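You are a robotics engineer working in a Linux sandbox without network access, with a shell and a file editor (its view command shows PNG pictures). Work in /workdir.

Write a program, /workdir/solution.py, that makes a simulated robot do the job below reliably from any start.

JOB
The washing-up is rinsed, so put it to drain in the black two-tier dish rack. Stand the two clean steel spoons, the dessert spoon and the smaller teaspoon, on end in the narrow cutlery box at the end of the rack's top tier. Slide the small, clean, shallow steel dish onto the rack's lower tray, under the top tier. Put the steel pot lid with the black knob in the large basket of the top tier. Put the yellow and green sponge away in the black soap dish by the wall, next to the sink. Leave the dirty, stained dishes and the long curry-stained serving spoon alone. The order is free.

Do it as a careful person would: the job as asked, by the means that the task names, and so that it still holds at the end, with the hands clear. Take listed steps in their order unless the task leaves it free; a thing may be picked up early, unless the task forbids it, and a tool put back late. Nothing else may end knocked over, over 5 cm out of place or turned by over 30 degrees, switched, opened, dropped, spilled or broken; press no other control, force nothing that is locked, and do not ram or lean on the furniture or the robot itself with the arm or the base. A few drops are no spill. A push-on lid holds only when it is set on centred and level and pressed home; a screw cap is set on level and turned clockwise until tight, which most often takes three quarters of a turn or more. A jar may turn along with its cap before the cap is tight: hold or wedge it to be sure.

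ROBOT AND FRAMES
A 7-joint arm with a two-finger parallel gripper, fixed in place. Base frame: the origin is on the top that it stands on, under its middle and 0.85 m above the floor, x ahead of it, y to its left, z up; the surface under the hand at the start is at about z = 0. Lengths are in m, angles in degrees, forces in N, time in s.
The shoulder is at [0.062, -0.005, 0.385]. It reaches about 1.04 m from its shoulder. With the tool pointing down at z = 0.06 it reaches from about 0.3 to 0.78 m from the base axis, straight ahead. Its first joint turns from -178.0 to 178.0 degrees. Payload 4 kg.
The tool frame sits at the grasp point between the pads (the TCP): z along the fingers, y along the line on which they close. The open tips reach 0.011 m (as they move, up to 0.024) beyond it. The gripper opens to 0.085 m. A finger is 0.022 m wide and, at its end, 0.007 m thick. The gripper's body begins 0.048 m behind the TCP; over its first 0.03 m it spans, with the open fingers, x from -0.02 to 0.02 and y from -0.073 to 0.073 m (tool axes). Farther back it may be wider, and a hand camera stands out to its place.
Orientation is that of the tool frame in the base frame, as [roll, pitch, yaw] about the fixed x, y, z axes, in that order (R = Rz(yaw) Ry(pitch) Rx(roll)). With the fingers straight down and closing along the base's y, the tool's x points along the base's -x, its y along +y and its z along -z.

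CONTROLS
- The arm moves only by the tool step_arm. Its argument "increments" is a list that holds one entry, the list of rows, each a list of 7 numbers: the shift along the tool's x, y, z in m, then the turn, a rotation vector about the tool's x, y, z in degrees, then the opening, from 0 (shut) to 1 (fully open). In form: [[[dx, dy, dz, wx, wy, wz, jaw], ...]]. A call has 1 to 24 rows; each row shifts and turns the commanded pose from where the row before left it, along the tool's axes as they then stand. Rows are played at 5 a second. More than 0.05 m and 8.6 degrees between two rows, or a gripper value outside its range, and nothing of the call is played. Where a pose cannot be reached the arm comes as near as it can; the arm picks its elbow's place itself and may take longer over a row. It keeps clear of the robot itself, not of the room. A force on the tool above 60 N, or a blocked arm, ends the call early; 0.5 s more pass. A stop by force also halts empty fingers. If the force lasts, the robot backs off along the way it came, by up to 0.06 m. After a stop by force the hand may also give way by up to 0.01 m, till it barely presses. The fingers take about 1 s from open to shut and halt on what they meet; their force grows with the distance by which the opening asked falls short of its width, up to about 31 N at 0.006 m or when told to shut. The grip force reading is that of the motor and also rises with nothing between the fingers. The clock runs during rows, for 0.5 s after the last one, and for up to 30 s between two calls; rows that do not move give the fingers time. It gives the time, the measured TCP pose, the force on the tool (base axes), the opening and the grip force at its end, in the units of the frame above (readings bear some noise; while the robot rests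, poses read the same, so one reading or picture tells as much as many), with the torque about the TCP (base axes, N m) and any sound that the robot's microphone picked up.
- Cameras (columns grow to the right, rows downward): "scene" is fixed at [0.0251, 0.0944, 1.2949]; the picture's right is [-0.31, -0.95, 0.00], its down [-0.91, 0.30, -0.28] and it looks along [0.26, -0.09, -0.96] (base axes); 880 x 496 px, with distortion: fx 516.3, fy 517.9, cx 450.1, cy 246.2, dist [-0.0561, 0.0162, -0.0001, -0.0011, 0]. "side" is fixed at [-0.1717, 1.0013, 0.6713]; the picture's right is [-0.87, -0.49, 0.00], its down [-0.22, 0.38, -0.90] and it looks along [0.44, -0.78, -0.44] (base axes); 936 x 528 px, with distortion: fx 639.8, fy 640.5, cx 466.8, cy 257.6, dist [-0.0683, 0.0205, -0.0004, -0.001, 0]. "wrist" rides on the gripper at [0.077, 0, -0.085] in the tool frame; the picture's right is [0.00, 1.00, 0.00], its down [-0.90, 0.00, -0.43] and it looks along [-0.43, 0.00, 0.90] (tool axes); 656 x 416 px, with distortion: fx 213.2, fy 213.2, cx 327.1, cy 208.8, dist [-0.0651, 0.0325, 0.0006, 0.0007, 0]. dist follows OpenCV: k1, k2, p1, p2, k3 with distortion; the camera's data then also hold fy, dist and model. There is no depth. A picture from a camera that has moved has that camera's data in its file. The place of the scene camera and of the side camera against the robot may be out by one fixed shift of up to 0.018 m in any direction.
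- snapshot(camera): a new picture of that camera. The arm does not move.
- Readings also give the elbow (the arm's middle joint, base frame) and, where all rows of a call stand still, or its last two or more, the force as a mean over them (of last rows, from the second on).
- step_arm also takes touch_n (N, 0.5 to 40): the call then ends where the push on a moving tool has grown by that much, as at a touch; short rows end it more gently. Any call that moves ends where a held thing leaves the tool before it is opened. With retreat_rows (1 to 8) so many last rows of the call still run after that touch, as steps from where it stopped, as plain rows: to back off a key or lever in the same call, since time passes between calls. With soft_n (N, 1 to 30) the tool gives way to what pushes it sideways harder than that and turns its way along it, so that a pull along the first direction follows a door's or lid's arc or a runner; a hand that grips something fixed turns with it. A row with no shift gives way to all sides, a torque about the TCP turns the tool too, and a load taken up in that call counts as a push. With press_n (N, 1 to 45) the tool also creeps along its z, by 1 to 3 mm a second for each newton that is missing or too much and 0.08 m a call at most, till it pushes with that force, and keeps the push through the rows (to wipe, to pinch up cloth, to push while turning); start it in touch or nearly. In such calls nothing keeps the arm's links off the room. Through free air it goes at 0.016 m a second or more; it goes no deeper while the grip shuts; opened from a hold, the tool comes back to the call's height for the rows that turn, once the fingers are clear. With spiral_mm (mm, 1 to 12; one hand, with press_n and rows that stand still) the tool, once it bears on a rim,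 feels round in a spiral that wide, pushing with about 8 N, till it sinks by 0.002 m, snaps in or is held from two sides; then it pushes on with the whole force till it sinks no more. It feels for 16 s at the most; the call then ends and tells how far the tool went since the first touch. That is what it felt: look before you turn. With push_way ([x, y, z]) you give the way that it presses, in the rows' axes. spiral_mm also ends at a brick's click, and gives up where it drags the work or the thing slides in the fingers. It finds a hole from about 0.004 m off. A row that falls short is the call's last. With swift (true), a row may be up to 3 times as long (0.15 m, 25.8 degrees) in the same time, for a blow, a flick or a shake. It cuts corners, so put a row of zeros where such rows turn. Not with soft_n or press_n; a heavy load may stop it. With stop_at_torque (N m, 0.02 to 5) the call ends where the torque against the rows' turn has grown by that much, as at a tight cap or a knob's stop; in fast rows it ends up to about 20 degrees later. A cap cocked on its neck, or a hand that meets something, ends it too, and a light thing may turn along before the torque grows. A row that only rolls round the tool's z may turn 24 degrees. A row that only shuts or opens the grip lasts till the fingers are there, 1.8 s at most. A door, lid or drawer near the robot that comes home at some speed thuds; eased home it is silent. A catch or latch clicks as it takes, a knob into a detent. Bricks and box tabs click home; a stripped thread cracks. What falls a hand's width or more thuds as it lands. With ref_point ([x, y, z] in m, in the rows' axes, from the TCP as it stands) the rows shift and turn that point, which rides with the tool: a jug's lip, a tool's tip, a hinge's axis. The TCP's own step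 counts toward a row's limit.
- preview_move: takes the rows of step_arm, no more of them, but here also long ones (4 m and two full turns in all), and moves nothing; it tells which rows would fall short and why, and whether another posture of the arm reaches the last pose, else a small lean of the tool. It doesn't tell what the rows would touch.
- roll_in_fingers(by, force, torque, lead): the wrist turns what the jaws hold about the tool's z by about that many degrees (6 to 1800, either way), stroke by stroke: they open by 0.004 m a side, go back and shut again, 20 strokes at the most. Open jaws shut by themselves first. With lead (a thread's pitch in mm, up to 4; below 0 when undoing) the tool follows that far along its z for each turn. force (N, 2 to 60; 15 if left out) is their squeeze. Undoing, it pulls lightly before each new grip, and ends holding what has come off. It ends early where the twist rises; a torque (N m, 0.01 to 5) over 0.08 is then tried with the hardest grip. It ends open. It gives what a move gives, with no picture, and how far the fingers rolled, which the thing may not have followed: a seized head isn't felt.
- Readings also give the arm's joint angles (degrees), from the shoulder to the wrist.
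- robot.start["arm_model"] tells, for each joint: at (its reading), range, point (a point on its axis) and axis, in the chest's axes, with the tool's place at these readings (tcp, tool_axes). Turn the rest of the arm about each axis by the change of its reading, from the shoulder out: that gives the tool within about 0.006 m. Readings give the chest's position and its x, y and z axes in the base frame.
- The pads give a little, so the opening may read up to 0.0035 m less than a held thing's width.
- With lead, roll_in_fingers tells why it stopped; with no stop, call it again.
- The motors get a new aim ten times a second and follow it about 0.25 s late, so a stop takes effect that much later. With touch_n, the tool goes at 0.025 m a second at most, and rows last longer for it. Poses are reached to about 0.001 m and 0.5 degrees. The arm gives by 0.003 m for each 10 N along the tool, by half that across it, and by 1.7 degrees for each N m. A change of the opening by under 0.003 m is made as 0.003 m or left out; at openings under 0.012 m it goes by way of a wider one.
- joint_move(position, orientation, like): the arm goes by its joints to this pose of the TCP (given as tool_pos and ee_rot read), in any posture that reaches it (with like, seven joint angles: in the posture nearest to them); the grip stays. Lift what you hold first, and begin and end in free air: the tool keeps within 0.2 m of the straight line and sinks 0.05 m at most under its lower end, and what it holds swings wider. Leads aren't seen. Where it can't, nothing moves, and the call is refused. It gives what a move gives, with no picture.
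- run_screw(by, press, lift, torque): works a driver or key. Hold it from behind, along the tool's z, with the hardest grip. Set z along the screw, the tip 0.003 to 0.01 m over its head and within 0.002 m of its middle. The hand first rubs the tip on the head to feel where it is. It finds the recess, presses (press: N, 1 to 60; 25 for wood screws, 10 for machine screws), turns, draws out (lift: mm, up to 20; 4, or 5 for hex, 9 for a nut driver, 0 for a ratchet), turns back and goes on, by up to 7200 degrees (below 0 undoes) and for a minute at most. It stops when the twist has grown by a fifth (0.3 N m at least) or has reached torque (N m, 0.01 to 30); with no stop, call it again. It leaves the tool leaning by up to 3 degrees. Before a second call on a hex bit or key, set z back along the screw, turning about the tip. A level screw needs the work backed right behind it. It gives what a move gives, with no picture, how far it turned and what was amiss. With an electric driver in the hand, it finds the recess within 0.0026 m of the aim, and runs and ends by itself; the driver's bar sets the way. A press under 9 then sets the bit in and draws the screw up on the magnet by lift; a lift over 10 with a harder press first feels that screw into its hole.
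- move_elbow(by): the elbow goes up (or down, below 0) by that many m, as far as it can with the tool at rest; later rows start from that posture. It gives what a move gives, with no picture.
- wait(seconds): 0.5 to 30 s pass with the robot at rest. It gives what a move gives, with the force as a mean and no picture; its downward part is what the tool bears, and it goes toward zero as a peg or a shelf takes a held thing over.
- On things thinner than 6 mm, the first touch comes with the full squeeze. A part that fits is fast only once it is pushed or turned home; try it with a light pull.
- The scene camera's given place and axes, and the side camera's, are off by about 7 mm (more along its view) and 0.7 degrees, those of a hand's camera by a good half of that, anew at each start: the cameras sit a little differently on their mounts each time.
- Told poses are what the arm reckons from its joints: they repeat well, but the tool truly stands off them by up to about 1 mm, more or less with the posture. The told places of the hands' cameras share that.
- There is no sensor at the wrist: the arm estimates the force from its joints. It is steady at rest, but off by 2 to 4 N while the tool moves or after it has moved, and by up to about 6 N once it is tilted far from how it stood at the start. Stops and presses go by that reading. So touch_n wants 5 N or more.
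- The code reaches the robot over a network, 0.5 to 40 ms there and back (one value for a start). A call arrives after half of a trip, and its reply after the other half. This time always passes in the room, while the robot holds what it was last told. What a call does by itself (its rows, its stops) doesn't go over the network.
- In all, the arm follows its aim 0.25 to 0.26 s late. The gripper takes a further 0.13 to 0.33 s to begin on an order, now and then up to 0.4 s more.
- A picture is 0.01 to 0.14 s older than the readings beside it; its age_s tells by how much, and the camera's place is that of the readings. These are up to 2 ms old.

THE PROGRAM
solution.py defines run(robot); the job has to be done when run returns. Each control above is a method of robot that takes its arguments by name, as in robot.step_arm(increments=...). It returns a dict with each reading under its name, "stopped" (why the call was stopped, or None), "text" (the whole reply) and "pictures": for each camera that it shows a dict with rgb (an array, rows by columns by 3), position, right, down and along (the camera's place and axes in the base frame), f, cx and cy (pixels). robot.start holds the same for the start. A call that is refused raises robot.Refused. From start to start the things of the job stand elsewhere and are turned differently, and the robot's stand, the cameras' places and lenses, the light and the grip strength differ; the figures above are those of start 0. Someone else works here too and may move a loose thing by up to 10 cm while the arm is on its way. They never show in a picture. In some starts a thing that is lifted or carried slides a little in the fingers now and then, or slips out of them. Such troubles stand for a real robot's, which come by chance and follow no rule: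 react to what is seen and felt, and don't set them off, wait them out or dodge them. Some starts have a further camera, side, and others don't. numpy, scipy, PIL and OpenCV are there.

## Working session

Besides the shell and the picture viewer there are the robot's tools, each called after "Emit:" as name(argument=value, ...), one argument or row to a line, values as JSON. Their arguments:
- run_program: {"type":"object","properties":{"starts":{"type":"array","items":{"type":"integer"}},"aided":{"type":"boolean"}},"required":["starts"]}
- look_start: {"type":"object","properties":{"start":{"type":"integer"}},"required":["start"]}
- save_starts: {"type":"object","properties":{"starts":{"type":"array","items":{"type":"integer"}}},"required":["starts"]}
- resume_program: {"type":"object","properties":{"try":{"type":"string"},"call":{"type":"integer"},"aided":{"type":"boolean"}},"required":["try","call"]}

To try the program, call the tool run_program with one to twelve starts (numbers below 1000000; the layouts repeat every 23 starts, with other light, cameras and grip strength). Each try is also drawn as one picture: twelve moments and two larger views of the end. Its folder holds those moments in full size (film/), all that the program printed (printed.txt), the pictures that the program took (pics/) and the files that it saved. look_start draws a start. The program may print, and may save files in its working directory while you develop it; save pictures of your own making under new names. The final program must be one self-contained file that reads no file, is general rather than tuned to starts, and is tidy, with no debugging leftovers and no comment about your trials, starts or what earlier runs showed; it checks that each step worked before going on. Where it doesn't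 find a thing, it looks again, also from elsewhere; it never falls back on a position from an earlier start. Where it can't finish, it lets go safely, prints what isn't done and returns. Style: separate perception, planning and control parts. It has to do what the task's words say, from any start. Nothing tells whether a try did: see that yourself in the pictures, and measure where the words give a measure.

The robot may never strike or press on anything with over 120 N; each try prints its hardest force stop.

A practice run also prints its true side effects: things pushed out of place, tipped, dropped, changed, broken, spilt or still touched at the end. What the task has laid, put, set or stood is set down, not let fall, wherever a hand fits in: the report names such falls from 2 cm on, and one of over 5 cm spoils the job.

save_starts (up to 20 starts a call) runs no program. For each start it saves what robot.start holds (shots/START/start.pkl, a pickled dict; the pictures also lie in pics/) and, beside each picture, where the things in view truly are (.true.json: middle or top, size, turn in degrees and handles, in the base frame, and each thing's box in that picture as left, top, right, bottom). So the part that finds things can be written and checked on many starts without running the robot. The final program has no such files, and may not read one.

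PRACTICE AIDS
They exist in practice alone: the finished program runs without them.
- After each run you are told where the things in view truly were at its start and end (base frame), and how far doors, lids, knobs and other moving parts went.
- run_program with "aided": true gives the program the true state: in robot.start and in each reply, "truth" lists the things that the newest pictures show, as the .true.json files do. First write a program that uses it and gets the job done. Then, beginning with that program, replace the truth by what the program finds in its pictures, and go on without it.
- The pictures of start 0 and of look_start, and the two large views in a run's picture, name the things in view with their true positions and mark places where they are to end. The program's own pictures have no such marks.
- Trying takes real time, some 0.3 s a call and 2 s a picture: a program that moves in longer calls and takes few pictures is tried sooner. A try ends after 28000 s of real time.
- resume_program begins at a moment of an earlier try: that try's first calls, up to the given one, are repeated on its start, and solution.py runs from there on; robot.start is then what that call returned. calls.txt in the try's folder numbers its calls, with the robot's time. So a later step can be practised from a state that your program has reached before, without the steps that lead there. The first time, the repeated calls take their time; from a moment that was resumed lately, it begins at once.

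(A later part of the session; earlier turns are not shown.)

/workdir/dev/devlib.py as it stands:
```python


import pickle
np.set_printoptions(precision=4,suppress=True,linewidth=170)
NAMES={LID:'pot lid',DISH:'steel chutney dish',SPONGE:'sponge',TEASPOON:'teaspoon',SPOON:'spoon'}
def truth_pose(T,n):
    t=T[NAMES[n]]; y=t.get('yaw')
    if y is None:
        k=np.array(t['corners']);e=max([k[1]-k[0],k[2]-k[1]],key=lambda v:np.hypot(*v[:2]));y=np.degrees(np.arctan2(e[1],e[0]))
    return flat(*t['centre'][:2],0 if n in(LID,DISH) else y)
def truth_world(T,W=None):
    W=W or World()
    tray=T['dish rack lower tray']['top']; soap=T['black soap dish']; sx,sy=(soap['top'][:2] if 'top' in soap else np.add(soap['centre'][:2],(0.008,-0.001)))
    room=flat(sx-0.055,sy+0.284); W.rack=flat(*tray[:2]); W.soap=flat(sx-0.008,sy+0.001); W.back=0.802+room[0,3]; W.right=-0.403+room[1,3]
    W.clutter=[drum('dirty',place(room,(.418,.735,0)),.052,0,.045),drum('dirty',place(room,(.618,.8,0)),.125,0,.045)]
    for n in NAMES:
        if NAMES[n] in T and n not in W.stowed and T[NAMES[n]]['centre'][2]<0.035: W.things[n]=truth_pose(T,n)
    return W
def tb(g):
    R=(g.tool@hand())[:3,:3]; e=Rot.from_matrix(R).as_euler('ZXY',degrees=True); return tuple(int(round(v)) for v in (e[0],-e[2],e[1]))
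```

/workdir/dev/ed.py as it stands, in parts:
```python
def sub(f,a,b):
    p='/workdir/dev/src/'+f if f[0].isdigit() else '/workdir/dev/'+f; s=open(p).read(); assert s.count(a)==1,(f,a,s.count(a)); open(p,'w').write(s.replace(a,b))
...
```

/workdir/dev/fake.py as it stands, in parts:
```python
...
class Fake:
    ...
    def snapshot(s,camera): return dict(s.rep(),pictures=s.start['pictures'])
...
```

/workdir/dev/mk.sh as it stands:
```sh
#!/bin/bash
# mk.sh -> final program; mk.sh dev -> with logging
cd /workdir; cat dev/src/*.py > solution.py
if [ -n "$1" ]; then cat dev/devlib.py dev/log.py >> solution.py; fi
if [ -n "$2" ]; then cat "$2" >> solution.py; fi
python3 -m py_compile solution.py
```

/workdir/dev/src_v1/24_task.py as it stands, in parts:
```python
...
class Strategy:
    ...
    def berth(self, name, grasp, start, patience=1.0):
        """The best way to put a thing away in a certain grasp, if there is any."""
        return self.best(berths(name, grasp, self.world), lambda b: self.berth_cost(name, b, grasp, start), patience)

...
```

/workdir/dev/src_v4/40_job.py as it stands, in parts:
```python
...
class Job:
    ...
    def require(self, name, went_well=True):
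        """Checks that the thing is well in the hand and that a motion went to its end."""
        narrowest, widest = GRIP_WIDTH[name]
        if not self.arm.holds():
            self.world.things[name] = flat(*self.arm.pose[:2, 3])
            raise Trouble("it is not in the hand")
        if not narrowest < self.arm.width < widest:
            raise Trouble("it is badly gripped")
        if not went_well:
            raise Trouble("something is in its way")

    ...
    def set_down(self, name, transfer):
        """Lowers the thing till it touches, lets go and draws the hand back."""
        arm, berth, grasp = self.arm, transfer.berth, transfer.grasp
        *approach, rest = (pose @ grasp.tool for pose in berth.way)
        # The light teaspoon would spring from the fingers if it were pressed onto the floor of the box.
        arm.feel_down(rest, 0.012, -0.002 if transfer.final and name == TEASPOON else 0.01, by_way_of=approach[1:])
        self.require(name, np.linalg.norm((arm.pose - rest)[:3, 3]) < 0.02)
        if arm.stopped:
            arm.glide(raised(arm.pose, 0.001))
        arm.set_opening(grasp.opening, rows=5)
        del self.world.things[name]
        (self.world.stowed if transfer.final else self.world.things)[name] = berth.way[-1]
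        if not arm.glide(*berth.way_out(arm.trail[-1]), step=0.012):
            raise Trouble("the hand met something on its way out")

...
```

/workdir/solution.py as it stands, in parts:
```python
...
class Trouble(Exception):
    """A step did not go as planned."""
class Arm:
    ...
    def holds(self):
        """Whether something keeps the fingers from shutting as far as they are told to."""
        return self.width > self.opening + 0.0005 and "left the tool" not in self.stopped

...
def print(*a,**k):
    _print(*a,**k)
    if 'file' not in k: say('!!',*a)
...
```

```bash
cd /workdir; cut -c1-230 runs/045_start135/log.txt | grep -n "pot lid" | head -20; echo ...; cut -c1-230 runs/045_start135/log.txt | awk '/in_place dessert/{f=1} f' | head -70
```

```text
6:[189]   find pot lid 12 #16 [0.486 0.32 ] 120 up 0.0,1.0 lik [1.04] err [-1.8  1.1]
12:[231]   find pot lid 3 #19 [0.486 0.321] 120 up 0.0,1.0 lik [1.05, 1.03] err [-2.2  1.7]
13:[231] PLAN pot lid final (0,) head -180 -> -180 berth [ 0.    -0.048] 17 p [ 34.  48.  -0.  87.  -6.  45. -29.] cpu 26
14:[237]   lies_at pot lid #19 True 0.9 true [0.488, 0.319, 0.037] yaw 4.0 tilt 5
15:[240]   lies_at pot lid #20 True 0.8 true [0.488, 0.319, 0.037] yaw 4.0 tilt 5
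16:[244]   lifted pot lid w 0.0384 true [0.488, 0.319, 0.108] yaw 4.0 tilt 5 inhand [ 1 -1 30] nominal [ 0  0 57]
17:[250]   above pot lid w 0.0379 true [0.594, -0.187, 0.34] yaw 1.0 tilt 1 inhand [ 1  0 33]
20:[261]   down pot lid true [0.595, -0.187, 0.25] yaw 1.0 tilt 0
21:[262]   lies_at pot lid #21 True 0.9 true [0.595, -0.187, 0.25] yaw 1.0 tilt 0
22:[262]   in_place pot lid #21 True 0.9 want [ 0.592 -0.187  0.222] true [0.595, -0.187, 0.25] yaw 1.0 tilt 0
...
[538]   in_place dessert spoon #58 True 0.69 want [0.556 0.07  0.274] true [0.555, 0.085, 0.271] yaw -90.0 tilt 106
[547]   find teaspoon 3 #62 [0.45  0.604] -132 up 0.0,1.0 lik [0.95, 0.95] err [-0.2  0. ] -0.0 tilt 0
[547] PLAN teaspoon STAGE (-0.1, 0, -15) head -132 -> 90 berth [0.4  0.44] 13 p [ 58.  65.  -0.  57.   4.  43. -13.] cpu 67
[556]   lies_at teaspoon #62 True 0.58 true [0.45, 0.604, 0.007] yaw -132.0 tilt 0
[561]    stop: stopped in row 8: the force on the tool changed by as much as was aske  [0.4559, 0.6103, 0.0261] [1.0, 1.4, 0.8] w 0.0216
[561]   lies_at teaspoon #63 True 0.7 true [0.45, 0.604, 0.007] yaw -132.0 tilt 0
[565]   lifted teaspoon w 0.0072 true [0.449, 0.604, 0.077] yaw -132.0 tilt 1 inhand [-14   0  17] nominal [-15   0  23]
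[570]   above teaspoon w 0.0072 true [0.399, 0.44, 0.066] yaw 89.0 tilt 0 inhand [-13   0  16]
[575]    stop: stopped in row 11: the force on the tool changed by as much as was ask  [0.3989, 0.432, 0.0263] [-0.2, 1.0, 1.0] w 0.0072
[575]   release at [0.3993 0.432  0.0269] F [-0.2, 0.9, -0.4] w 0.0072
[579]   down teaspoon true [0.399, 0.44, 0.007] yaw 89.0 tilt 0
[598]   find teaspoon 3 #67 [0.399 0.439] 90 up 0.0,1.0 lik [1.02, 1.02] err [-0.3 -0.6] 0.6 tilt 0
[598] PLAN teaspoon final (-0.32, 180, -30) head -90 -> -90 berth [-0.096  0.209] 9 p [ 47.  49.  19. 115. -95.  37. 142.] cpu 72
[611]   lies_at teaspoon #67 True 0.65 true [0.399, 0.44, 0.007] yaw 89.0 tilt 0
[618]    stop: stopped in row 9: the force on the tool changed by as much as was aske  [0.3986, 0.3847, 0.029] [0.3, 0.1, 0.2] w 0.0
[618]   pressed [(0, [0.399, 0.44]), (106, [0.555, 0.085])] -> [(3, [0.399, 0.44]), (106, [0.555, 0.085])]
[623]    stop: stopped in row 7: the force on the tool changed by as much as was aske  [0.398, 0.3848, 0.0265] [0.6, -0.1, 0.3] w 0.0221
[623]   lies_at teaspoon #69 True 0.61 true [0.399, 0.44, 0.007] yaw 89.0 tilt 3
[626]    stop: stopped in row 4: the held thing left the tool; the commanded pose is   [0.3982, 0.3846, 0.0803] [1.6, 0.8, -2.5] w 0.0
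[628]   backed out [0.3981 0.3845 0.0802] true [0.396, 0.438, 0.007] yaw 88.0 tilt 13
[628] !! Trouble with the teaspoon: it is not in the hand.
[648]   find teaspoon 3 #73 [0.397 0.438] 88 up 0.0,1.0 lik [1.14, 1.14] err [ 1.  -0.3] -0.4 tilt 13
[674]   find teaspoon 3 #76 [0.397 0.438] 88 up 0.0,1.0 lik [1.03, 1.02] err [ 1.2 -0.2] -0.0 tilt 13
[674] PLAN teaspoon final (-0.32, 180, -30) head -92 -> -90 berth [-0.096  0.209] 9 p [ 48.  49.  19. 116. -98.  37. 143.] cpu 80
[688]   lies_at teaspoon #76 True 0.54 true [0.396, 0.438, 0.007] yaw 88.0 tilt 13
[695]    stop: stopped in row 9: the force on the tool changed by as much as was aske  [0.3951, 0.3835, 0.0289] [0.3, 1.3, 0.3] w 0.0
[695]   pressed [(13, [0.396, 0.438]), (106, [0.555, 0.085])] -> [(3, [0.398, 0.438]), (106, [0.555, 0.085])]
[700]    stop: stopped in row 7: the force on the tool changed by as much as was aske  [0.3957, 0.3829, 0.0262] [0.3, 0.5, 0.5] w 0.0221
[700]   lies_at teaspoon #78 True 0.59 true [0.398, 0.438, 0.007] yaw 88.0 tilt 3
[703]   lifted teaspoon w 0.0091 true [0.398, 0.437, 0.077] yaw 87.0 tilt 4 inhand [38  1 44] nominal [34  0 50]
[707]   sag teaspoon 0.0 true [0.495, 0.155, 0.371] yaw -71.0 tilt 107
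[707]   above teaspoon w 0.0091 true [0.495, 0.155, 0.371] yaw -71.0 tilt 107 inhand [38  1 45]
[715]    stop: stopped in row 3: the held thing left the tool; the commanded pose is   [0.4958, 0.0998, 0.336] [0.4, 0.7, 0.6] w 0.0
[719]   backed out [0.4963 0.0996 0.4188] true [0.496, 0.02, 0.238] yaw 88.0 tilt 64
[719] !! Trouble with the teaspoon: it is not in the hand.
[740]   find teaspoon 3 #83 NOT FOUND lik [] true [0.496, 0.02, 0.238] yaw 88.0 tilt 64
[790]   GUESSES teaspoon [[0.73, 0.74], [0.43, -0.38]] [0.64, 0.62] true [0.496, 0.02, 0.238] yaw 88.0 tilt 64
[810]   find teaspoon 3 #98 NOT FOUND lik [] true [0.496, 0.02, 0.238] yaw 88.0 tilt 64
[821]    posture off [ -2.  -0.  -2.   0.  17.   0. -17.] [-18.   4.  29. 142. -96.  -1. 102.]
[889]   GUESSES teaspoon [] [] true [0.496, 0.02, 0.238] yaw 88.0 tilt 64
[942]   GUESSES teaspoon [[0.73, 0.74], [0.73, 0.74], [0.58, 0.12]] [0.69, 0.66] true [0.496, 0.02, 0.238] yaw 88.0 tilt 64
[964]   find teaspoon 3 #126 NOT FOUND lik [] true [0.496, 0.02, 0.238] yaw 88.0 tilt 64
[973]   find teaspoon 3 #129 NOT FOUND lik [] true [0.496, 0.02, 0.238] yaw 88.0 tilt 64
[994]   find teaspoon 3 #132 NOT FOUND lik [] true [0.496, 0.02, 0.238] yaw 88.0 tilt 64
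[1059]   GUESSES teaspoon [] [] true [0.496, 0.02, 0.238] yaw 88.0 tilt 64
[1074] !! Not done: the teaspoon, because it was not found.
[1074] end cpu 128 pics 144
[1074] ['393684']
```

```bash
cd /workdir/dev; cat > /tmp/e.py <<'EOF'
exec(open('ed.py').read())
sub('40_job.py','''        self.require(name, np.linalg.norm((arm.pose - rest)[:3, 3]) < 0.02)
''','''        if transfer.final and not arm.holds():
            # It may have fallen into its place, so the hand keeps clear of that until it is found elsewhere.
            self.world.stowed[name] = berth.way[-1]
        self.require(name, np.linalg.norm((arm.pose - rest)[:3, 3]) < 0.02)
''')
sub('40_job.py','''Trouble("it is not in the hand")''','''Trouble("the fingers missed or lost it")''')
EOF
python3 /tmp/e.py; ./mk.sh; cd ..; awk 'length>120' solution.py | wc -l; python3 -m pyflakes solution.py 2>&1 | head; python3 - <<'EOF'
import ast,re,collections
s=open('/workdir/solution.py').read(); t=ast.parse(s)
names=[n.name for n in ast.walk(t) if isinstance(n,(ast.FunctionDef,ast.ClassDef))]+[x.id for n in t.body if isinstance(n,ast.Assign) for x in ast.walk(n.targets[0]) if isinstance(x,ast.Name)]
print('unused:',[n for n in names if len(re.findall(r'\b'+n+r'\b',s))<2])
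print('suspicious:',re.findall(r'.*\b(?:open\(|pickle|truth|trial run|start \d|debug|TODO).*',s))
EOF
rm -rf dev/src_v5; cp -r dev/src dev/src_v5; rm -rf runs/043_*/pics runs/044_*/pics; sed -n 1,140p dev/src/20_kin.py
```

```text
0
python3.13: No module named pyflakes
unused: []
suspicious: []


# Planning: the arm and the room -------------------------------------------------------------------

FULL_OPENING = 0.085
CAMERA_SPOT = np.array([0.077, 0, -0.085])


class Kinematics:
    """Forward and inverse kinematics from the robot's own arm model. Joint angles are in radians."""

    def __init__(self, start):
        model, chest = start["arm_model"], np.array(start["chest position"], float)
        points, axes = np.array(model["point"]) + chest, unit(model["axis"])
        tcp, tool = np.array(model["tcp"]) + chest, np.array(model["tool_axes"]).T
        for j in range(6, -1, -1):
            back = spin(axes[j], -np.radians(model["at"][j]))
            points[j + 1:] = (points[j + 1:] - points[j]) @ back.T + points[j]
            axes[j + 1:] = axes[j + 1:] @ back.T
            tcp, tool = back @ (tcp - points[j]) + points[j], back @ tool
        self.axes, self.tool = np.round(axes), np.round(tool)
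        self.points = np.vstack([points, tcp])
        self.limits = np.radians(model["range"])
        self.shoulder = np.array([points[0, 0], points[0, 1], points[1, 2]])
        self.upper, self.fore = points[3, 2] - points[1, 2], points[5, 2] - points[3, 2]
        self.wrist = tcp[2] - points[5, 2]

    def forward(self, q):
        """Joint points followed by the TCP (n, 8, 3), joint axes (n, 7, 3) and tool rotations (n, 3, 3)."""
        q = np.atleast_2d(q)
        link = np.broadcast_to(np.eye(3), (len(q), 3, 3))
        points, axes = [np.broadcast_to(self.points[0], (len(q), 3))], []
        for j in range(7):
            axes.append(link @ self.axes[j])
            link = link @ spin(self.axes[j], q[:, j])
            points.append(points[-1] + link @ (self.points[j + 1] - self.points[j]))
        return np.stack(points, 1), np.stack(axes, 1), link @ self.tool

    def pose(self, q):
        points, _, tool = self.forward(q)
        return frame(points[0, 7], tool[0])

    def follow(self, q, pose, steps=2):
        """The postures that the least joint motion leads to from q, and how far each misses its pose."""
        q = np.array(np.atleast_2d(q), float)
        for step in range(steps + 1):
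            points, axes, tool = self.forward(q)
            twist = np.cross(tool, pose[..., :3, :3], axis=-2).sum(-1) / 2
            error = np.hstack([pose[..., :3, 3] - points[:, 7], 0.3 * twist])
            if step < steps:
                jac = np.concatenate([np.cross(axes, points[:, 7:] - points[:, :7]), 0.3 * axes], 2)
                gram = jac.transpose(0, 2, 1) @ jac + 1e-5 * np.eye(6)
                q += (jac @ np.linalg.solve(gram, error[..., None]))[..., 0]
        return q, np.linalg.norm(error, axis=1)

    def slack(self, q):
        """The distance to the nearest joint limit."""
        return np.minimum(q - self.limits[:, 0], self.limits[:, 1] - q).min(-1)

    def postures(self, pose):
        """Postures that reach a pose, for a range of elbow swivels; the wrist always bends the same way."""
        reach = pose[:3, 3] - self.wrist * pose[:3, 2] - self.shoulder
        span = np.linalg.norm(reach)
        bend = (span ** 2 - self.upper ** 2 - self.fore ** 2) / (2 * self.upper * self.fore)
        if abs(bend) >= 1:
            return np.zeros((0, 7))
        along, line = (span ** 2 + self.upper ** 2 - self.fore ** 2) / (2 * span), reach / span
        aside = spin(line, np.radians(np.arange(-63, 64, 7))) @ unit(Z - line[2] * line)
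        elbow = along * line + np.sqrt(self.upper ** 2 - along ** 2) * aside
        q = np.zeros((len(elbow), 7))
        ahead = np.where(elbow[:, :2] @ line[:2] < 0, -1, 1)
        q[:, 0] = np.arctan2(ahead * elbow[:, 1], ahead * elbow[:, 0])
        q[:, 1] = ahead * np.arccos(np.clip(elbow[:, 2] / self.upper, -1, 1))
        link = spin(self.axes[0], q[:, 0]) @ spin(self.axes[1], q[:, 1])
        fore = np.einsum("nji,nj->ni", link, reach - elbow)
        q[:, 2], q[:, 3] = -np.arctan2(fore[:, 1], fore[:, 0]), np.arccos(bend)
        link = link @ spin(self.axes[2], q[:, 2]) @ spin(self.axes[3], q[:, 3])
        rest = link.transpose(0, 2, 1) @ pose[:3, :3] @ self.tool.T
        q[:, 4] = -np.arctan2(rest[:, 1, 2], rest[:, 0, 2])
        q[:, 5] = np.arccos(np.clip(rest[:, 2, 2], -1, 1))
        q[:, 6] = -np.arctan2(rest[:, 2, 1], -rest[:, 2, 0])
        q, miss = self.follow(q, pose, steps=3)
        return q[(miss < 0.001) & (self.slack(q) > 0)]


def fingertip(opening):
    """How far the fingertips reach beyond the TCP."""
    return np.interp(opening, [0, 0.026, 0.045, 0.065, 0.085], [0.024, 0.0238, 0.0215, 0.0175, 0.011])


def hand_spheres(opening):
    """Spheres (x, y, z, radius) in the tool frame: those that fill the pads, and the rest of the hand."""
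    tip, half = fingertip(opening), opening / 2
    pads = [(x, side * (half + 0.0035), tip - back, 0.0035)
            for x in (-0.0078, 0.0078) for side in (-1, 1) for back in (0.003, 0.017, 0.031)]
    knuckle, hinge = np.array([half + 0.014, tip - 0.047]), np.array([0.051 + opening / 8, -0.068])
    body = [(x, side * y, z, 0.012) for x in (-0.008, 0.008) for side in (-1, 1)
            for y, z in np.linspace(knuckle, hinge, 4)]
    body += [(0, y, -0.078, 0.02) for y in (-0.025, 0, 0.025)]
    body += [(0.026 * np.cos(a), 0.026 * np.sin(a), -0.099, 0.013) for a in np.arange(8) * np.pi / 4]
    body += [(0, 0, z, 0.04) for z in np.arange(-0.125, -0.26, -0.025)]
    body += [(-0.048, y, z, 0.012) for y in (-0.007, 0.007) for z in (-0.093, -0.105, -0.118)]
    body += [(0.083, 0, -0.098, 0.02), (0.053, 0, -0.11, 0.012)]
    body += [(0.062, y, -0.153, 0.019) for y in (-0.031, -0.01, 0.01, 0.031)]
    return np.array(pads), np.array(body)


@dataclass
class Solid:
    """An upright box with rounded corners: its footprint is half +- (x, y), widened by a radius."""
    name: str
    pose: np.ndarray
    half: tuple
    bottom: float
    top: float
    radius: float = 0.0


def box(name, pose, xs, ys, zs):
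    centre = pose @ shift(np.mean(xs), np.mean(ys))
    return Solid(name, centre, (np.ptp(xs) / 2, np.ptp(ys) / 2), min(zs), max(zs))


def drum(name, centre, radius, bottom, top):
    return Solid(name, flat(*centre[:2]), (0, 0), bottom, top, radius)


def distance(solids, points):
    """Signed distances (solid, point) from points to solids."""
    rows = np.array([[*s.pose[:2, 3], *s.pose[:2, 0], *s.half, s.bottom, s.top, s.radius] for s in solids])
    cx, cy, cos, sin, half_x, half_y, bottom, top, radius = rows.T[:, :, None].astype(np.float32)
    x, y, z = np.asarray(points, np.float32).reshape(-1, 3).T
    u = np.abs((x - cx) * cos + (y - cy) * sin) - half_x
    v = np.abs((y - cy) * cos - (x - cx) * sin) - half_y
    side = np.hypot(np.maximum(u, 0), np.maximum(v, 0)) + np.minimum(np.maximum(u, v), 0) - radius
    height = np.maximum(bottom - z, z - top)
    return np.hypot(np.maximum(side, 0), np.maximum(height, 0)) + np.minimum(np.maximum(side, height), 0)
```

Emit:
run_program(
  starts=[210,211,212,213,214,215,216,217,218,219],
)

```text
start 210: the program ran to its end; ended at 697 s after 280 calls; force stops 0; side effects: none; picture: runs/046_start210/film.png
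truly, at the start (base frame, m): spoon middle [0.34, 0.257, 0.009], turned 115.0 degrees; dish rack cutlery box top [0.596, 0.039, 0.179], turned 180.0 degrees; teaspoon middle [0.405, 0.576, 0.007], turned -50.0 degrees; steel chutney dish middle [0.223, 0.499, 0.015], turned 28.0 degrees; dish rack lower tray top [0.596, -0.138, 0.033], turned 180.0 degrees; pot lid middle [0.557, 0.323, 0.028], turned -24.0 degrees; dish rack top basket top [0.596, -0.186, 0.179], turned 180.0 degrees; sponge middle [0.556, 0.569, 0.016]; dish rack middle [0.596, -0.138, 0.138], turned 180.0 degrees; drying mat middle [0.542, -0.133, 0.002], turned 180.0 degrees; sink wall socket switch middle [0.276, -0.39, 0.31], turned to -7.0 degrees (shut -7.0, open 7.0)
truly, at the end (base frame, m): spoon middle [0.559, 0.085, 0.271], turned -90.0 degrees; dish rack cutlery box top [0.596, 0.039, 0.179], turned 180.0 degrees; teaspoon middle [0.496, 0.083, 0.247], turned -86.0 degrees; steel chutney dish middle [0.528, -0.139, 0.048], turned -45.0 degrees; dish rack lower tray top [0.596, -0.138, 0.033], turned 180.0 degrees; pot lid middle [0.597, -0.185, 0.25], turned -24.0 degrees; dish rack top basket top [0.596, -0.186, 0.179], turned 180.0 degrees; sponge middle [0.084, -0.283, 0.032]; black soap dish top [0.055, -0.284, 0.004], turned 180.0 degrees
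truly, parts that move: sink wall socket switch turns from -7 (shut) to 7 (open) degrees: -7 at the start, -7 to -7 on the way, -7 at the end; left tap handle turns from 0 (shut) to 90 (open) degrees: 0 at the start, 0 to 0 on the way, 0 at the end
Trouble with the dessert spoon: it is not seen where it should be.
Trouble with the dessert spoon: something is in its way.
Everything is put away.

start 211: the program ran to its end; ended at 538 s after 218 calls; force stops 0; side effects: none; picture: runs/046_start211/film.png
truly, at the start (base frame, m): spoon middle [0.522, 0.418, 0.009], turned -165.0 degrees; dish rack cutlery box top [0.586, 0.039, 0.179], turned 180.0 degrees; teaspoon middle [0.488, 0.561, 0.007], turned 111.0 degrees; steel chutney dish middle [0.214, 0.362, 0.015], turned -94.0 degrees; dish rack lower tray top [0.586, -0.138, 0.033], turned 180.0 degrees; pot lid middle [0.649, 0.245, 0.028], turned -94.0 degrees; dish rack top basket top [0.586, -0.186, 0.179], turned 180.0 degrees; sponge middle [0.644, 0.574, 0.016]; black soap dish top [0.055, -0.284, 0.004], turned 180.0 degrees
truly, at the end (base frame, m): spoon middle [0.549, 0.085, 0.271], turned -89.0 degrees; dish rack cutlery box top [0.586, 0.039, 0.179], turned 180.0 degrees; teaspoon middle [0.486, 0.083, 0.246], turned -86.0 degrees; steel chutney dish middle [0.522, -0.137, 0.048], turned 177.0 degrees; dish rack lower tray top [0.586, -0.138, 0.033], turned 180.0 degrees; pot lid middle [0.587, -0.185, 0.25], turned -90.0 degrees; dish rack top basket top [0.586, -0.186, 0.179], turned 180.0 degrees; sponge middle [0.085, -0.283, 0.032]; black soap dish top [0.055, -0.284, 0.004], turned 180.0 degrees
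truly, parts that move: sink wall socket switch turns from -7 (shut) to 7 (open) degrees: -7 at the start, -7 to -7 on the way, -7 at the end; left tap handle turns from 0 (shut) to 90 (open) degrees: 0 at the start, 0 to 0 on the way, 0 at the end
Trouble with the dessert spoon: the fingers missed or lost it.
Everything is put away.

start 212: the program ran to its end; ended at 668 s after 292 calls; force stops 0; side effects: none; picture: runs/046_start212/film.png
truly, at the start (base frame, m): spoon middle [0.423, 0.254, 0.009], turned 88.0 degrees; dish rack cutlery box top [0.593, 0.039, 0.179], turned 180.0 degrees; teaspoon middle [0.506, 0.472, 0.007], turned 26.0 degrees; steel chutney dish middle [0.298, 0.511, 0.015], turned 156.0 degrees; dish rack lower tray top [0.593, -0.138, 0.033], turned 180.0 degrees; pot lid middle [0.583, 0.251, 0.028], turned -89.0 degrees; dish rack top basket top [0.593, -0.186, 0.179], turned 180.0 degrees; sponge middle [0.451, 0.595, 0.016]; black soap dish top [0.055, -0.284, 0.004], turned 180.0 degrees; dish rack middle [0.593, -0.138, 0.138], turned 180.0 degrees; sink wall socket switch middle [0.276, -0.39, 0.31], turned to -7.0 degrees (shut -7.0, open 7.0); drying mat middle [0.539, -0.133, 0.002], turned 180.0 degrees
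truly, at the end (base frame, m): spoon middle [0.556, 0.086, 0.271], turned -91.0 degrees; dish rack cutlery box top [0.593, 0.039, 0.179], turned -180.0 degrees; teaspoon middle [0.496, 0.083, 0.246], turned -89.0 degrees; steel chutney dish middle [0.527, -0.14, 0.048], turned 84.0 degrees; dish rack lower tray top [0.593, -0.138, 0.033], turned -180.0 degrees; pot lid middle [0.595, -0.184, 0.25], turned -84.0 degrees; dish rack top basket top [0.593, -0.186, 0.179], turned -180.0 degrees; sponge middle [0.083, -0.283, 0.032]; black soap dish top [0.055, -0.284, 0.004], turned 180.0 degrees
truly, parts that move: sink wall socket switch turns from -7 (shut) to 7 (open) degrees: -7 at the start, -7 to -7 on the way, -7 at the end; left tap handle turns from 0 (shut) to 90 (open) degrees: 0 at the start, 0 to 0 on the way, 0 at the end
Trouble with the pot lid: the fingers missed or lost it.
Trouble with the dessert spoon: the fingers missed or lost it.
Not done: the pot lid, because the fingers missed or lost it.

start 213: the program ran to its end; ended at 500 s after 206 calls; force stops 0; side effects: none; picture: runs/046_start213/film.png
truly, at the start (base frame, m): spoon middle [0.299, 0.195, 0.009], turned 15.0 degrees; dish rack cutlery box top [0.582, -0.011, 0.179], turned 180.0 degrees; teaspoon middle [0.453, 0.427, 0.007], turned 155.0 degrees; steel chutney dish middle [0.297, 0.323, 0.015], turned 0.0 degrees; dish rack lower tray top [0.582, -0.188, 0.033], turned 180.0 degrees; pot lid middle [0.602, 0.216, 0.028], turned 81.0 degrees; dish rack top basket top [0.582, -0.236, 0.179], turned 180.0 degrees; sponge middle [0.695, 0.541, 0.016]; black soap dish top [0.055, -0.334, 0.004], turned 180.0 degrees; dish rack middle [0.582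, -0.188, 0.138], turned 180.0 degrees; drying mat middle [0.528, -0.183, 0.002], turned 180.0 degrees
truly, at the end (base frame, m): spoon middle [0.545, 0.035, 0.27], turned -88.0 degrees; dish rack cutlery box top [0.582, -0.011, 0.179], turned 180.0 degrees; teaspoon middle [0.488, 0.033, 0.246], turned -94.0 degrees; steel chutney dish middle [0.516, -0.158, 0.048], turned 131.0 degrees; dish rack lower tray top [0.582, -0.188, 0.033], turned 180.0 degrees; pot lid middle [0.581, -0.238, 0.25], turned 81.0 degrees; dish rack top basket top [0.582, -0.236, 0.179], turned 180.0 degrees; sponge middle [0.083, -0.333, 0.032]; black soap dish top [0.055, -0.334, 0.004], turned 180.0 degrees
truly, parts that move: sink wall socket switch turns from -7 (shut) to 7 (open) degrees: -7 at the start, -7 to -7 on the way, -7 at the end; left tap handle turns from 0 (shut) to 90 (open) degrees: 0 at the start, 0 to 0 on the way, 0 at the end; tap spout turns from 0 (shut) to -75 (open) degrees: 0 at the start, 0 to 0 on the way, 0 at the end
Everything is put away.

start 214: the program ran to its end; ended at 500 s after 211 calls; force stops 0; side effects: none; picture: runs/046_start214/film.png
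truly, at the start (base frame, m): spoon middle [0.435, 0.276, 0.009], turned 89.0 degrees; dish rack cutlery box top [0.58, 0.039, 0.179], turned 180.0 degrees; teaspoon middle [0.461, 0.497, 0.007], turned 174.0 degrees; steel chutney dish middle [0.202, 0.344, 0.015], turned -31.0 degrees; dish rack lower tray top [0.58, -0.138, 0.033], turned 180.0 degrees; pot lid middle [0.635, 0.315, 0.028], turned 58.0 degrees; dish rack top basket top [0.58, -0.186, 0.179], turned 180.0 degrees; sponge middle [0.514, 0.597, 0.016]; black soap dish top [0.055, -0.284, 0.004], turned 180.0 degrees; dish rack middle [0.58, -0.138, 0.138], turned 180.0 degrees; sink wall socket switch middle [0.276, -0.39, 0.31], turned to -7.0 degrees (shut -7.0, open 7.0); drying mat middle [0.526, -0.133, 0.002], turned 180.0 degrees
truly, at the end (base frame, m): spoon middle [0.543, 0.086, 0.271], turned -88.0 degrees; dish rack cutlery box top [0.58, 0.039, 0.179], turned -180.0 degrees; teaspoon middle [0.486, 0.083, 0.246], turned -94.0 degrees; steel chutney dish middle [0.51, -0.139, 0.048], turned -164.0 degrees; dish rack lower tray top [0.58, -0.138, 0.033], turned -180.0 degrees; pot lid middle [0.58, -0.186, 0.25], turned 58.0 degrees; dish rack top basket top [0.58, -0.186, 0.179], turned -180.0 degrees; sponge middle [0.083, -0.283, 0.032]; black soap dish top [0.055, -0.284, 0.004], turned 180.0 degrees
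truly, parts that move: sink wall socket switch turns from -7 (shut) to 7 (open) degrees: -7 at the start, -7 to -7 on the way, -7 at the end; left tap handle turns from 0 (shut) to 90 (open) degrees: 0 at the start, 0 to 0 on the way, 0 at the end
Everything is put away.

start 215: the program ran to its end; ended at 475 s after 209 calls; force stops 0; side effects: none; picture: runs/046_start215/film.png
truly, at the start (base frame, m): spoon middle [0.396, 0.264, 0.009], turned 101.0 degrees; dish rack cutlery box top [0.599, -0.011, 0.179], turned 180.0 degrees; teaspoon middle [0.479, 0.539, 0.007], turned 96.0 degrees; steel chutney dish middle [0.266, 0.463, 0.015], turned -171.0 degrees; dish rack lower tray top [0.599, -0.188, 0.033], turned 180.0 degrees; pot lid middle [0.636, 0.344, 0.028], turned 171.0 degrees; dish rack top basket top [0.599, -0.236, 0.179], turned 180.0 degrees; sponge middle [0.401, 0.505, 0.016]; black soap dish top [0.055, -0.334, 0.004], turned 180.0 degrees; dish rack middle [0.599, -0.188, 0.138], turned 180.0 degrees; drying mat middle [0.545, -0.183, 0.002], turned 180.0 degrees
truly, at the end (base frame, m): spoon middle [0.565, 0.035, 0.271], turned -88.0 degrees; dish rack cutlery box top [0.599, -0.012, 0.179], turned 180.0 degrees; teaspoon middle [0.504, 0.031, 0.246], turned -90.0 degrees; steel chutney dish middle [0.531, -0.159, 0.048], turned 117.0 degrees; dish rack lower tray top [0.599, -0.188, 0.033], turned 180.0 degrees; pot lid middle [0.598, -0.238, 0.25], turned 165.0 degrees; dish rack top basket top [0.599, -0.236, 0.179], turned 180.0 degrees; sponge middle [0.082, -0.331, 0.032]; black soap dish top [0.055, -0.334, 0.004], turned 180.0 degrees
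truly, parts that move: left tap handle turns from 0 (shut) to 90 (open) degrees: 0 at the start, 0 to 0 on the way, 0 at the end; sink wall socket switch turns from -7 (shut) to 7 (open) degrees: -7 at the start, -7 to -7 on the way, -7 at the end
Trouble with the teaspoon: the fingers missed or lost it.
Trouble with the teaspoon: the fingers missed or lost it.
Everything is put away.

start 216: the program ran to its end; ended at 379 s after 165 calls; force stops 0; side effects: none; picture: runs/046_start216/film.png
truly, at the start (base frame, m): spoon middle [0.349, 0.276, 0.009], turned 158.0 degrees; dish rack cutlery box top [0.577, -0.011, 0.179], turned 180.0 degrees; teaspoon middle [0.449, 0.54, 0.007], turned 78.0 degrees; steel chutney dish middle [0.243, 0.464, 0.015], turned -75.0 degrees; dish rack lower tray top [0.577, -0.188, 0.033], turned 180.0 degrees; pot lid middle [0.659, 0.297, 0.028], turned -169.0 degrees; dish rack top basket top [0.577, -0.236, 0.179], turned 180.0 degrees; sponge middle [0.618, 0.573, 0.016]; black soap dish top [0.055, -0.334, 0.004], turned 180.0 degrees
truly, at the end (base frame, m): spoon middle [0.539, 0.035, 0.271], turned -91.0 degrees; dish rack cutlery box top [0.577, -0.011, 0.179], turned 180.0 degrees; teaspoon middle [0.48, 0.034, 0.247], turned -90.0 degrees; steel chutney dish middle [0.509, -0.159, 0.048], turned -166.0 degrees; dish rack lower tray top [0.577, -0.188, 0.033], turned 180.0 degrees; pot lid middle [0.576, -0.235, 0.25], turned -169.0 degrees; dish rack top basket top [0.577, -0.236, 0.179], turned 180.0 degrees; sponge middle [0.084, -0.332, 0.032]; black soap dish top [0.055, -0.334, 0.004], turned 180.0 degrees
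truly, parts that move: sink wall socket switch turns from -7 (shut) to 7 (open) degrees: -7 at the start, -7 to -7 on the way, -7 at the end; left tap handle turns from 0 (shut) to 90 (open) degrees: 0 at the start, 0 to 0 on the way, 0 at the end
Everything is put away.

start 217: the program ran to its end; ended at 504 s after 212 calls; force stops 0; side effects: none; picture: runs/046_start217/film.png
truly, at the start (base frame, m): spoon middle [0.297, 0.426, 0.009], turned -27.0 degrees; dish rack cutlery box top [0.596, 0.039, 0.179], turned 180.0 degrees; teaspoon middle [0.476, 0.545, 0.007], turned -104.0 degrees; steel chutney dish middle [0.288, 0.218, 0.015], turned -98.0 degrees; dish rack lower tray top [0.596, -0.138, 0.033], turned 180.0 degrees; pot lid middle [0.559, 0.311, 0.028], turned 163.0 degrees; dish rack top basket top [0.596, -0.186, 0.179], turned 180.0 degrees; sponge middle [0.649, 0.537, 0.016]; black soap dish top [0.055, -0.284, 0.004], turned 180.0 degrees; canister middle [0.65, 0.43, 0.773], turned -97.0 degrees
truly, at the end (base frame, m): spoon middle [0.559, 0.085, 0.27], turned -90.0 degrees; dish rack cutlery box top [0.596, 0.039, 0.179], turned 180.0 degrees; teaspoon middle [0.497, 0.082, 0.246], turned -87.0 degrees; steel chutney dish middle [0.529, -0.14, 0.048], turned 30.0 degrees; dish rack lower tray top [0.596, -0.138, 0.033], turned 180.0 degrees; pot lid middle [0.596, -0.186, 0.25], turned 163.0 degrees; dish rack top basket top [0.596, -0.186, 0.179], turned 180.0 degrees; sponge middle [0.083, -0.284, 0.032]; black soap dish top [0.055, -0.284, 0.004], turned 180.0 degrees
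truly, parts that move: sink wall socket switch turns from -7 (shut) to 7 (open) degrees: -7 at the start, -7 to -7 on the way, -7 at the end; left tap handle turns from 0 (shut) to 90 (open) degrees: 0 at the start, 0 to 0 on the way, 0 at the end
Everything is put away.

start 218: the program ran to its end; ended at 805 s after 316 calls; force stops 0; side effects: none; picture: runs/046_start218/film.png
truly, at the start (base frame, m): spoon middle [0.285, 0.246, 0.009], turned -78.0 degrees; dish rack cutlery box top [0.531, -0.011, 0.179], turned 180.0 degrees; teaspoon middle [0.405, 0.5, 0.007], turned -37.0 degrees; steel chutney dish middle [0.214, 0.454, 0.015], turned -31.0 degrees; dish rack lower tray top [0.531, -0.188, 0.033], turned 180.0 degrees; pot lid middle [0.511, 0.287, 0.028], turned 178.0 degrees; dish rack top basket top [0.531, -0.236, 0.179], turned 180.0 degrees; sponge middle [0.576, 0.51, 0.016]; black soap dish top [0.005, -0.334, 0.004], turned 180.0 degrees; dish rack middle [0.531, -0.188, 0.138], turned 180.0 degrees; sink wall socket switch middle [0.226, -0.44, 0.31], turned to -7.0 degrees (shut -7.0, open 7.0); hand grater middle [0.06, -0.442, 0.47], turned 180.0 degrees
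truly, at the end (base frame, m): spoon middle [0.493, 0.035, 0.271], turned -88.0 degrees; teaspoon middle [0.435, 0.034, 0.247], turned -92.0 degrees; steel chutney dish middle [0.466, -0.187, 0.048], turned -134.0 degrees; dish rack lower tray top [0.531, -0.188, 0.033], turned 180.0 degrees; pot lid middle [0.531, -0.236, 0.25], turned -176.0 degrees; dish rack top basket top [0.531, -0.236, 0.179], turned 180.0 degrees; sponge middle [0.036, -0.332, 0.032]; black soap dish top [0.005, -0.334, 0.004], turned 180.0 degrees
truly, parts that move: sink wall socket switch turns from -7 (shut) to 7 (open) degrees: -7 at the start, -7 to -7 on the way, -7 at the end; left tap handle turns from 0 (shut) to 90 (open) degrees: 0 at the start, 0 to 0 on the way, 0 at the end
Trouble with the teaspoon: something is in its way.
Trouble with the teaspoon: the fingers missed or lost it.
Everything is put away.

start 219: the program ran to its end; ended at 795 s after 337 calls; force stops 0; side effects: none; picture: runs/046_start219/film.png
truly, at the start (base frame, m): spoon middle [0.225, 0.236, 0.009], turned -100.0 degrees; dish rack cutlery box top [0.579, -0.011, 0.179], turned 180.0 degrees; teaspoon middle [0.448, 0.47, 0.007], turned -131.0 degrees; steel chutney dish middle [0.285, 0.485, 0.015], turned -32.0 degrees; dish rack lower tray top [0.579, -0.188, 0.033], turned 180.0 degrees; pot lid middle [0.599, 0.242, 0.028], turned -149.0 degrees; dish rack top basket top [0.579, -0.236, 0.179], turned 180.0 degrees; sponge middle [0.67, 0.57, 0.016]; black soap dish top [0.055, -0.334, 0.004], turned 180.0 degrees; dish rack middle [0.579, -0.188, 0.138], turned 180.0 degrees; sink wall socket switch middle [0.276, -0.44, 0.31], turned to -7.0 degrees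 (shut -7.0, open 7.0); drying mat middle [0.525, -0.183, 0.002], turned 180.0 degrees
truly, at the end (base frame, m): spoon middle [0.542, 0.035, 0.271], turned -91.0 degrees; dish rack cutlery box top [0.579, -0.011, 0.179], turned 180.0 degrees; teaspoon middle [0.479, 0.032, 0.246], turned -87.0 degrees; steel chutney dish middle [0.512, -0.158, 0.048], turned -105.0 degrees; dish rack lower tray top [0.579, -0.188, 0.033], turned 180.0 degrees; pot lid middle [0.579, -0.236, 0.25], turned -148.0 degrees; dish rack top basket top [0.579, -0.236, 0.179], turned 180.0 degrees; sponge middle [0.085, -0.331, 0.032]; black soap dish top [0.055, -0.334, 0.004], turned 180.0 degrees
truly, parts that move: sink wall socket switch turns from -7 (shut) to 7 (open) degrees: -7 at the start, -7 to -7 on the way, -7 at the end; left tap handle turns from 0 (shut) to 90 (open) degrees: 0 at the start, 0 to 0 on the way, 0 at the end; tap spout turns from 0 (shut) to -75 (open) degrees: 0 at the start, 0 to 0 on the way, 0 at the end
Trouble with the dessert spoon: the fingers missed or lost it.
Trouble with the dessert spoon: it is not seen where it should be.
Trouble with the dessert spoon: the fingers missed or lost it.
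Trouble with the teaspoon: the fingers missed or lost it.
Everything is put away.
```

```bash
cd /workdir; cp solution.py dev/solution_046.py; sed -n 28,60p runs/046_start212/calls.txt | tr '\n' ';'; echo; ls runs/046_start212/pics | head -60 | tr '\n' ' '; ls runs/046_start212/film; cat runs/046_start212/printed.txt
```

```text
28 84.9 s joint_move;29 85.0 s snapshot;30 86.3 s joint_move;31 86.3 s snapshot;32 91.8 s joint_move;33 91.8 s snapshot;34 101.8 s joint_move;35 101.8 s snapshot;36 103.0 s joint_move;37 103.0 s snapshot;38 106.9 s joint_move;39 106.9 s snapshot;40 111.0 s step_arm;41 112.8 s joint_move;42 112.9 s snapshot;43 116.3 s step_arm;44 116.4 s snapshot;45 118.2 s step_arm;46 119.8 s step_arm;47 125.1 s step_arm;48 127.6 s step_arm;49 129.2 s step_arm;50 131.3 s step_arm;51 135.1 s joint_move;52 138.4 s joint_move;53 139.6 s step_arm;54 139.6 s snapshot;55 142.4 s joint_move;56 142.5 s snapshot;57 146.6 s joint_move;58 146.6 s snapshot;59 148.8 s joint_move;60 148.9 s snapshot;
000_scene.json 000_scene.png 000_side.json 000_side.png 000_wrist.json 000_wrist.png 003_wrist.json 003_wrist.png 005_wrist.json 005_wrist.png 009_wrist.json 009_wrist.png 012_wrist.json 012_wrist.png 017_wrist.json 017_wrist.png 020_wrist.json 020_wrist.png 022_wrist.json 022_wrist.png 025_wrist.json 025_wrist.png 027_wrist.json 027_wrist.png 030_wrist.json 030_wrist.png 032_wrist.json 032_wrist.png 035_wrist.json 035_wrist.png 038_wrist.json 038_wrist.png 040_wrist.json 040_wrist.png 043_wrist.json 043_wrist.png 046_wrist.json 046_wrist.png 048_wrist.json 048_wrist.png 050_wrist.json 050_wrist.png 054_wrist.json 054_wrist.png 056_wrist.json 056_wrist.png 069_wrist.json 069_wrist.png 072_wrist.json 072_wrist.png 074_wrist.json 074_wrist.png 076_wrist.json 076_wrist.png 079_wrist.json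 079_wrist.png 081_wrist.json 081_wrist.png 083_wrist.json 083_wrist.png 00_0s.png
01_30s.png
02_59s.png
03_111s.png
04_142s.png
05_187s.png
06_227s.png
07_289s.png
08_362s.png
09_454s.png
10_564s.png
11_668s.png
Trouble with the pot lid: the fingers missed or lost it.
Trouble with the dessert spoon: the fingers missed or lost it.
Not done: the pot lid, because the fingers missed or lost it.
```

View /workdir/runs/046_start212/film.png

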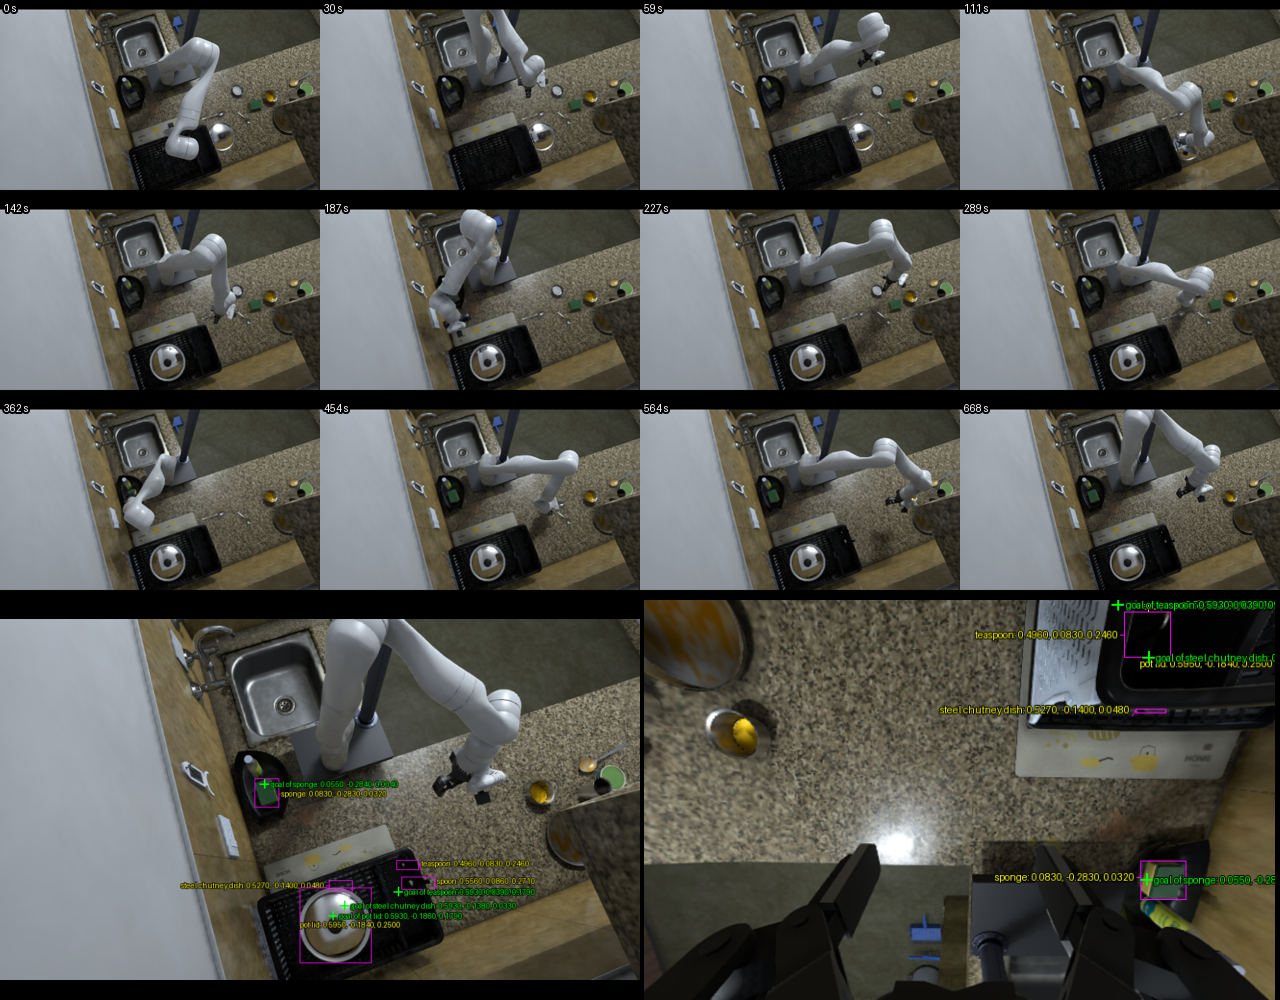

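```bash
cd /workdir; for r in 210 218; do echo $r; python3 - <<EOF
L=[l.split() for l in open('runs/046_start$r/calls.txt')]
out=[];p=0
for n,t,_,k in [l[:4] for l in L]:
    t=float(t); out.append((int(n),k[:2],round(t-p,1))); p=t
# print runs of consecutive non-joint_move calls longer than 8
i=0
while i<len(out):
    j=i
    while j<len(out) and out[j][1]!='jo': j+=1
    if j-i>9: print(' '.join(f"{n}:{'S' if k=='sn' else d}" for n,k,d in out[i:j]))
    i=j+1
EOF
done
cat > solution.py <<'EOF'
def run(robot):
    s=robot.start
    print(s.get('stopped'),s.get('tool_pos'),s.get('ee_rot'),s.get('wrist_force'),s.get('grip_width'),s.get('sound'))
    for t in robot.snapshot(camera='wrist').get('truth') or []:
        if 'spoon' in t['name'] or 'lid' in t['name']: print(t['name'],t['centre'],t.get('yaw'),t.get('tilt'))
EOF
```

```text
210
36:S 37:3.5 38:S 39:1.8 40:1.5 41:6.1 42:2.3 43:3.8 44:2.8 45:0.7 46:2.1 47:2.3 48:1.3 49:S
63:S 64:3.4 65:1.7 66:1.6 67:5.3 68:0.9 69:2.8 70:2.0 71:0.7 72:2.3 73:0.9 74:2.1 75:2.1 76:1.8 77:S
88:S 89:3.5 90:S 91:2.0 92:1.7 93:5.3 94:3.5 95:2.6 96:2.3 97:0.7 98:2.5 99:2.1 100:S
110:S 111:3.4 112:1.9 113:S 114:0.8 115:1.8 116:1.5 117:1.7 118:2.4 119:2.8 120:0.7 121:1.9 122:1.9
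150:S 151:1.5 152:2.8 153:2.0 154:0.7 155:1.1 156:0.9 157:2.0 158:S 159:0.9 160:1.5 161:1.6 162:3.7 163:S 164:4.7 165:4.5 166:3.2 167:1.5 168:1.7
179:S 180:3.3 181:2.2 182:S 183:0.8 184:1.7 185:1.5 186:1.4 187:2.4 188:2.7 189:0.7 190:1.9 191:1.9
202:1.3 203:2.8 204:1.9 205:0.8 206:1.3 207:0.8 208:2.1 209:0.7 210:1.5 211:1.5 212:3.9 213:S 214:4.3 215:4.1 216:1.3 217:0.8 218:3.0 219:0.7 220:1.9 221:1.5 222:1.7 223:S
234:S 235:3.4 236:2.1 237:S 238:0.8 239:1.6 240:1.7 241:4.7 242:2.4 243:3.0 244:0.7 245:1.9 246:1.9
256:S 257:1.3 258:2.8 259:2.6 260:0.8 261:1.3 262:0.9 263:2.1 264:S 265:0.9 266:1.3 267:1.5 268:4.2 269:S 270:4.3 271:4.0 272:1.4 273:0.7 274:1.9 275:2.1 276:1.7 277:1.9 278:S
218
44:S 45:3.4 46:S 47:2.1 48:1.5 49:5.3 50:1.3 51:3.8 52:2.1 53:0.7 54:2.3 55:2.5 56:1.1 57:S
69:S 70:3.5 71:1.5 72:1.5 73:5.4 74:0.7 75:2.8 76:1.2 77:0.7 78:1.8 79:0.8 80:2.0 81:2.1 82:1.8 83:S
95:S 96:3.4 97:S 98:2.6 99:1.5 100:5.3 101:3.4 102:2.6 103:2.2 104:0.7 105:2.3 106:2.1 107:S
120:S 121:3.2 122:1.9 123:S 124:0.8 125:1.5 126:1.5 127:5.4 128:1.0 129:2.4 130:2.7 131:0.7 132:1.9 133:1.9
143:S 144:1.3 145:2.8 146:2.1 147:0.7 148:1.3 149:0.8 150:1.8 151:S 152:0.9 153:1.5 154:1.5 155:4.1 156:S 157:4.3 158:4.1 159:1.3 160:0.7 161:2.7 162:0.7 163:1.9 164:1.5 165:1.7 166:S
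176:S 177:3.1 178:2.2 179:S 180:0.8 181:1.5 182:1.5 183:4.6 184:2.4 185:2.9 186:0.7 187:1.8 188:2.0
198:S 199:1.5 200:2.8 201:2.6 202:0.7 203:1.1 204:0.8 205:2.1 206:S 207:0.8 208:1.5 209:1.5 210:4.2 211:S 212:4.3 213:2.4 214:3.0 215:1.7
292:S 293:1.3 294:2.8 295:2.2 296:0.7 297:1.3 298:0.9 299:1.7 300:S 301:0.8 302:1.9 303:1.5 304:4.3 305:S 306:4.3 307:4.1 308:1.3 309:0.7 310:1.9 311:2.2 312:1.5 313:1.7 314:S
```

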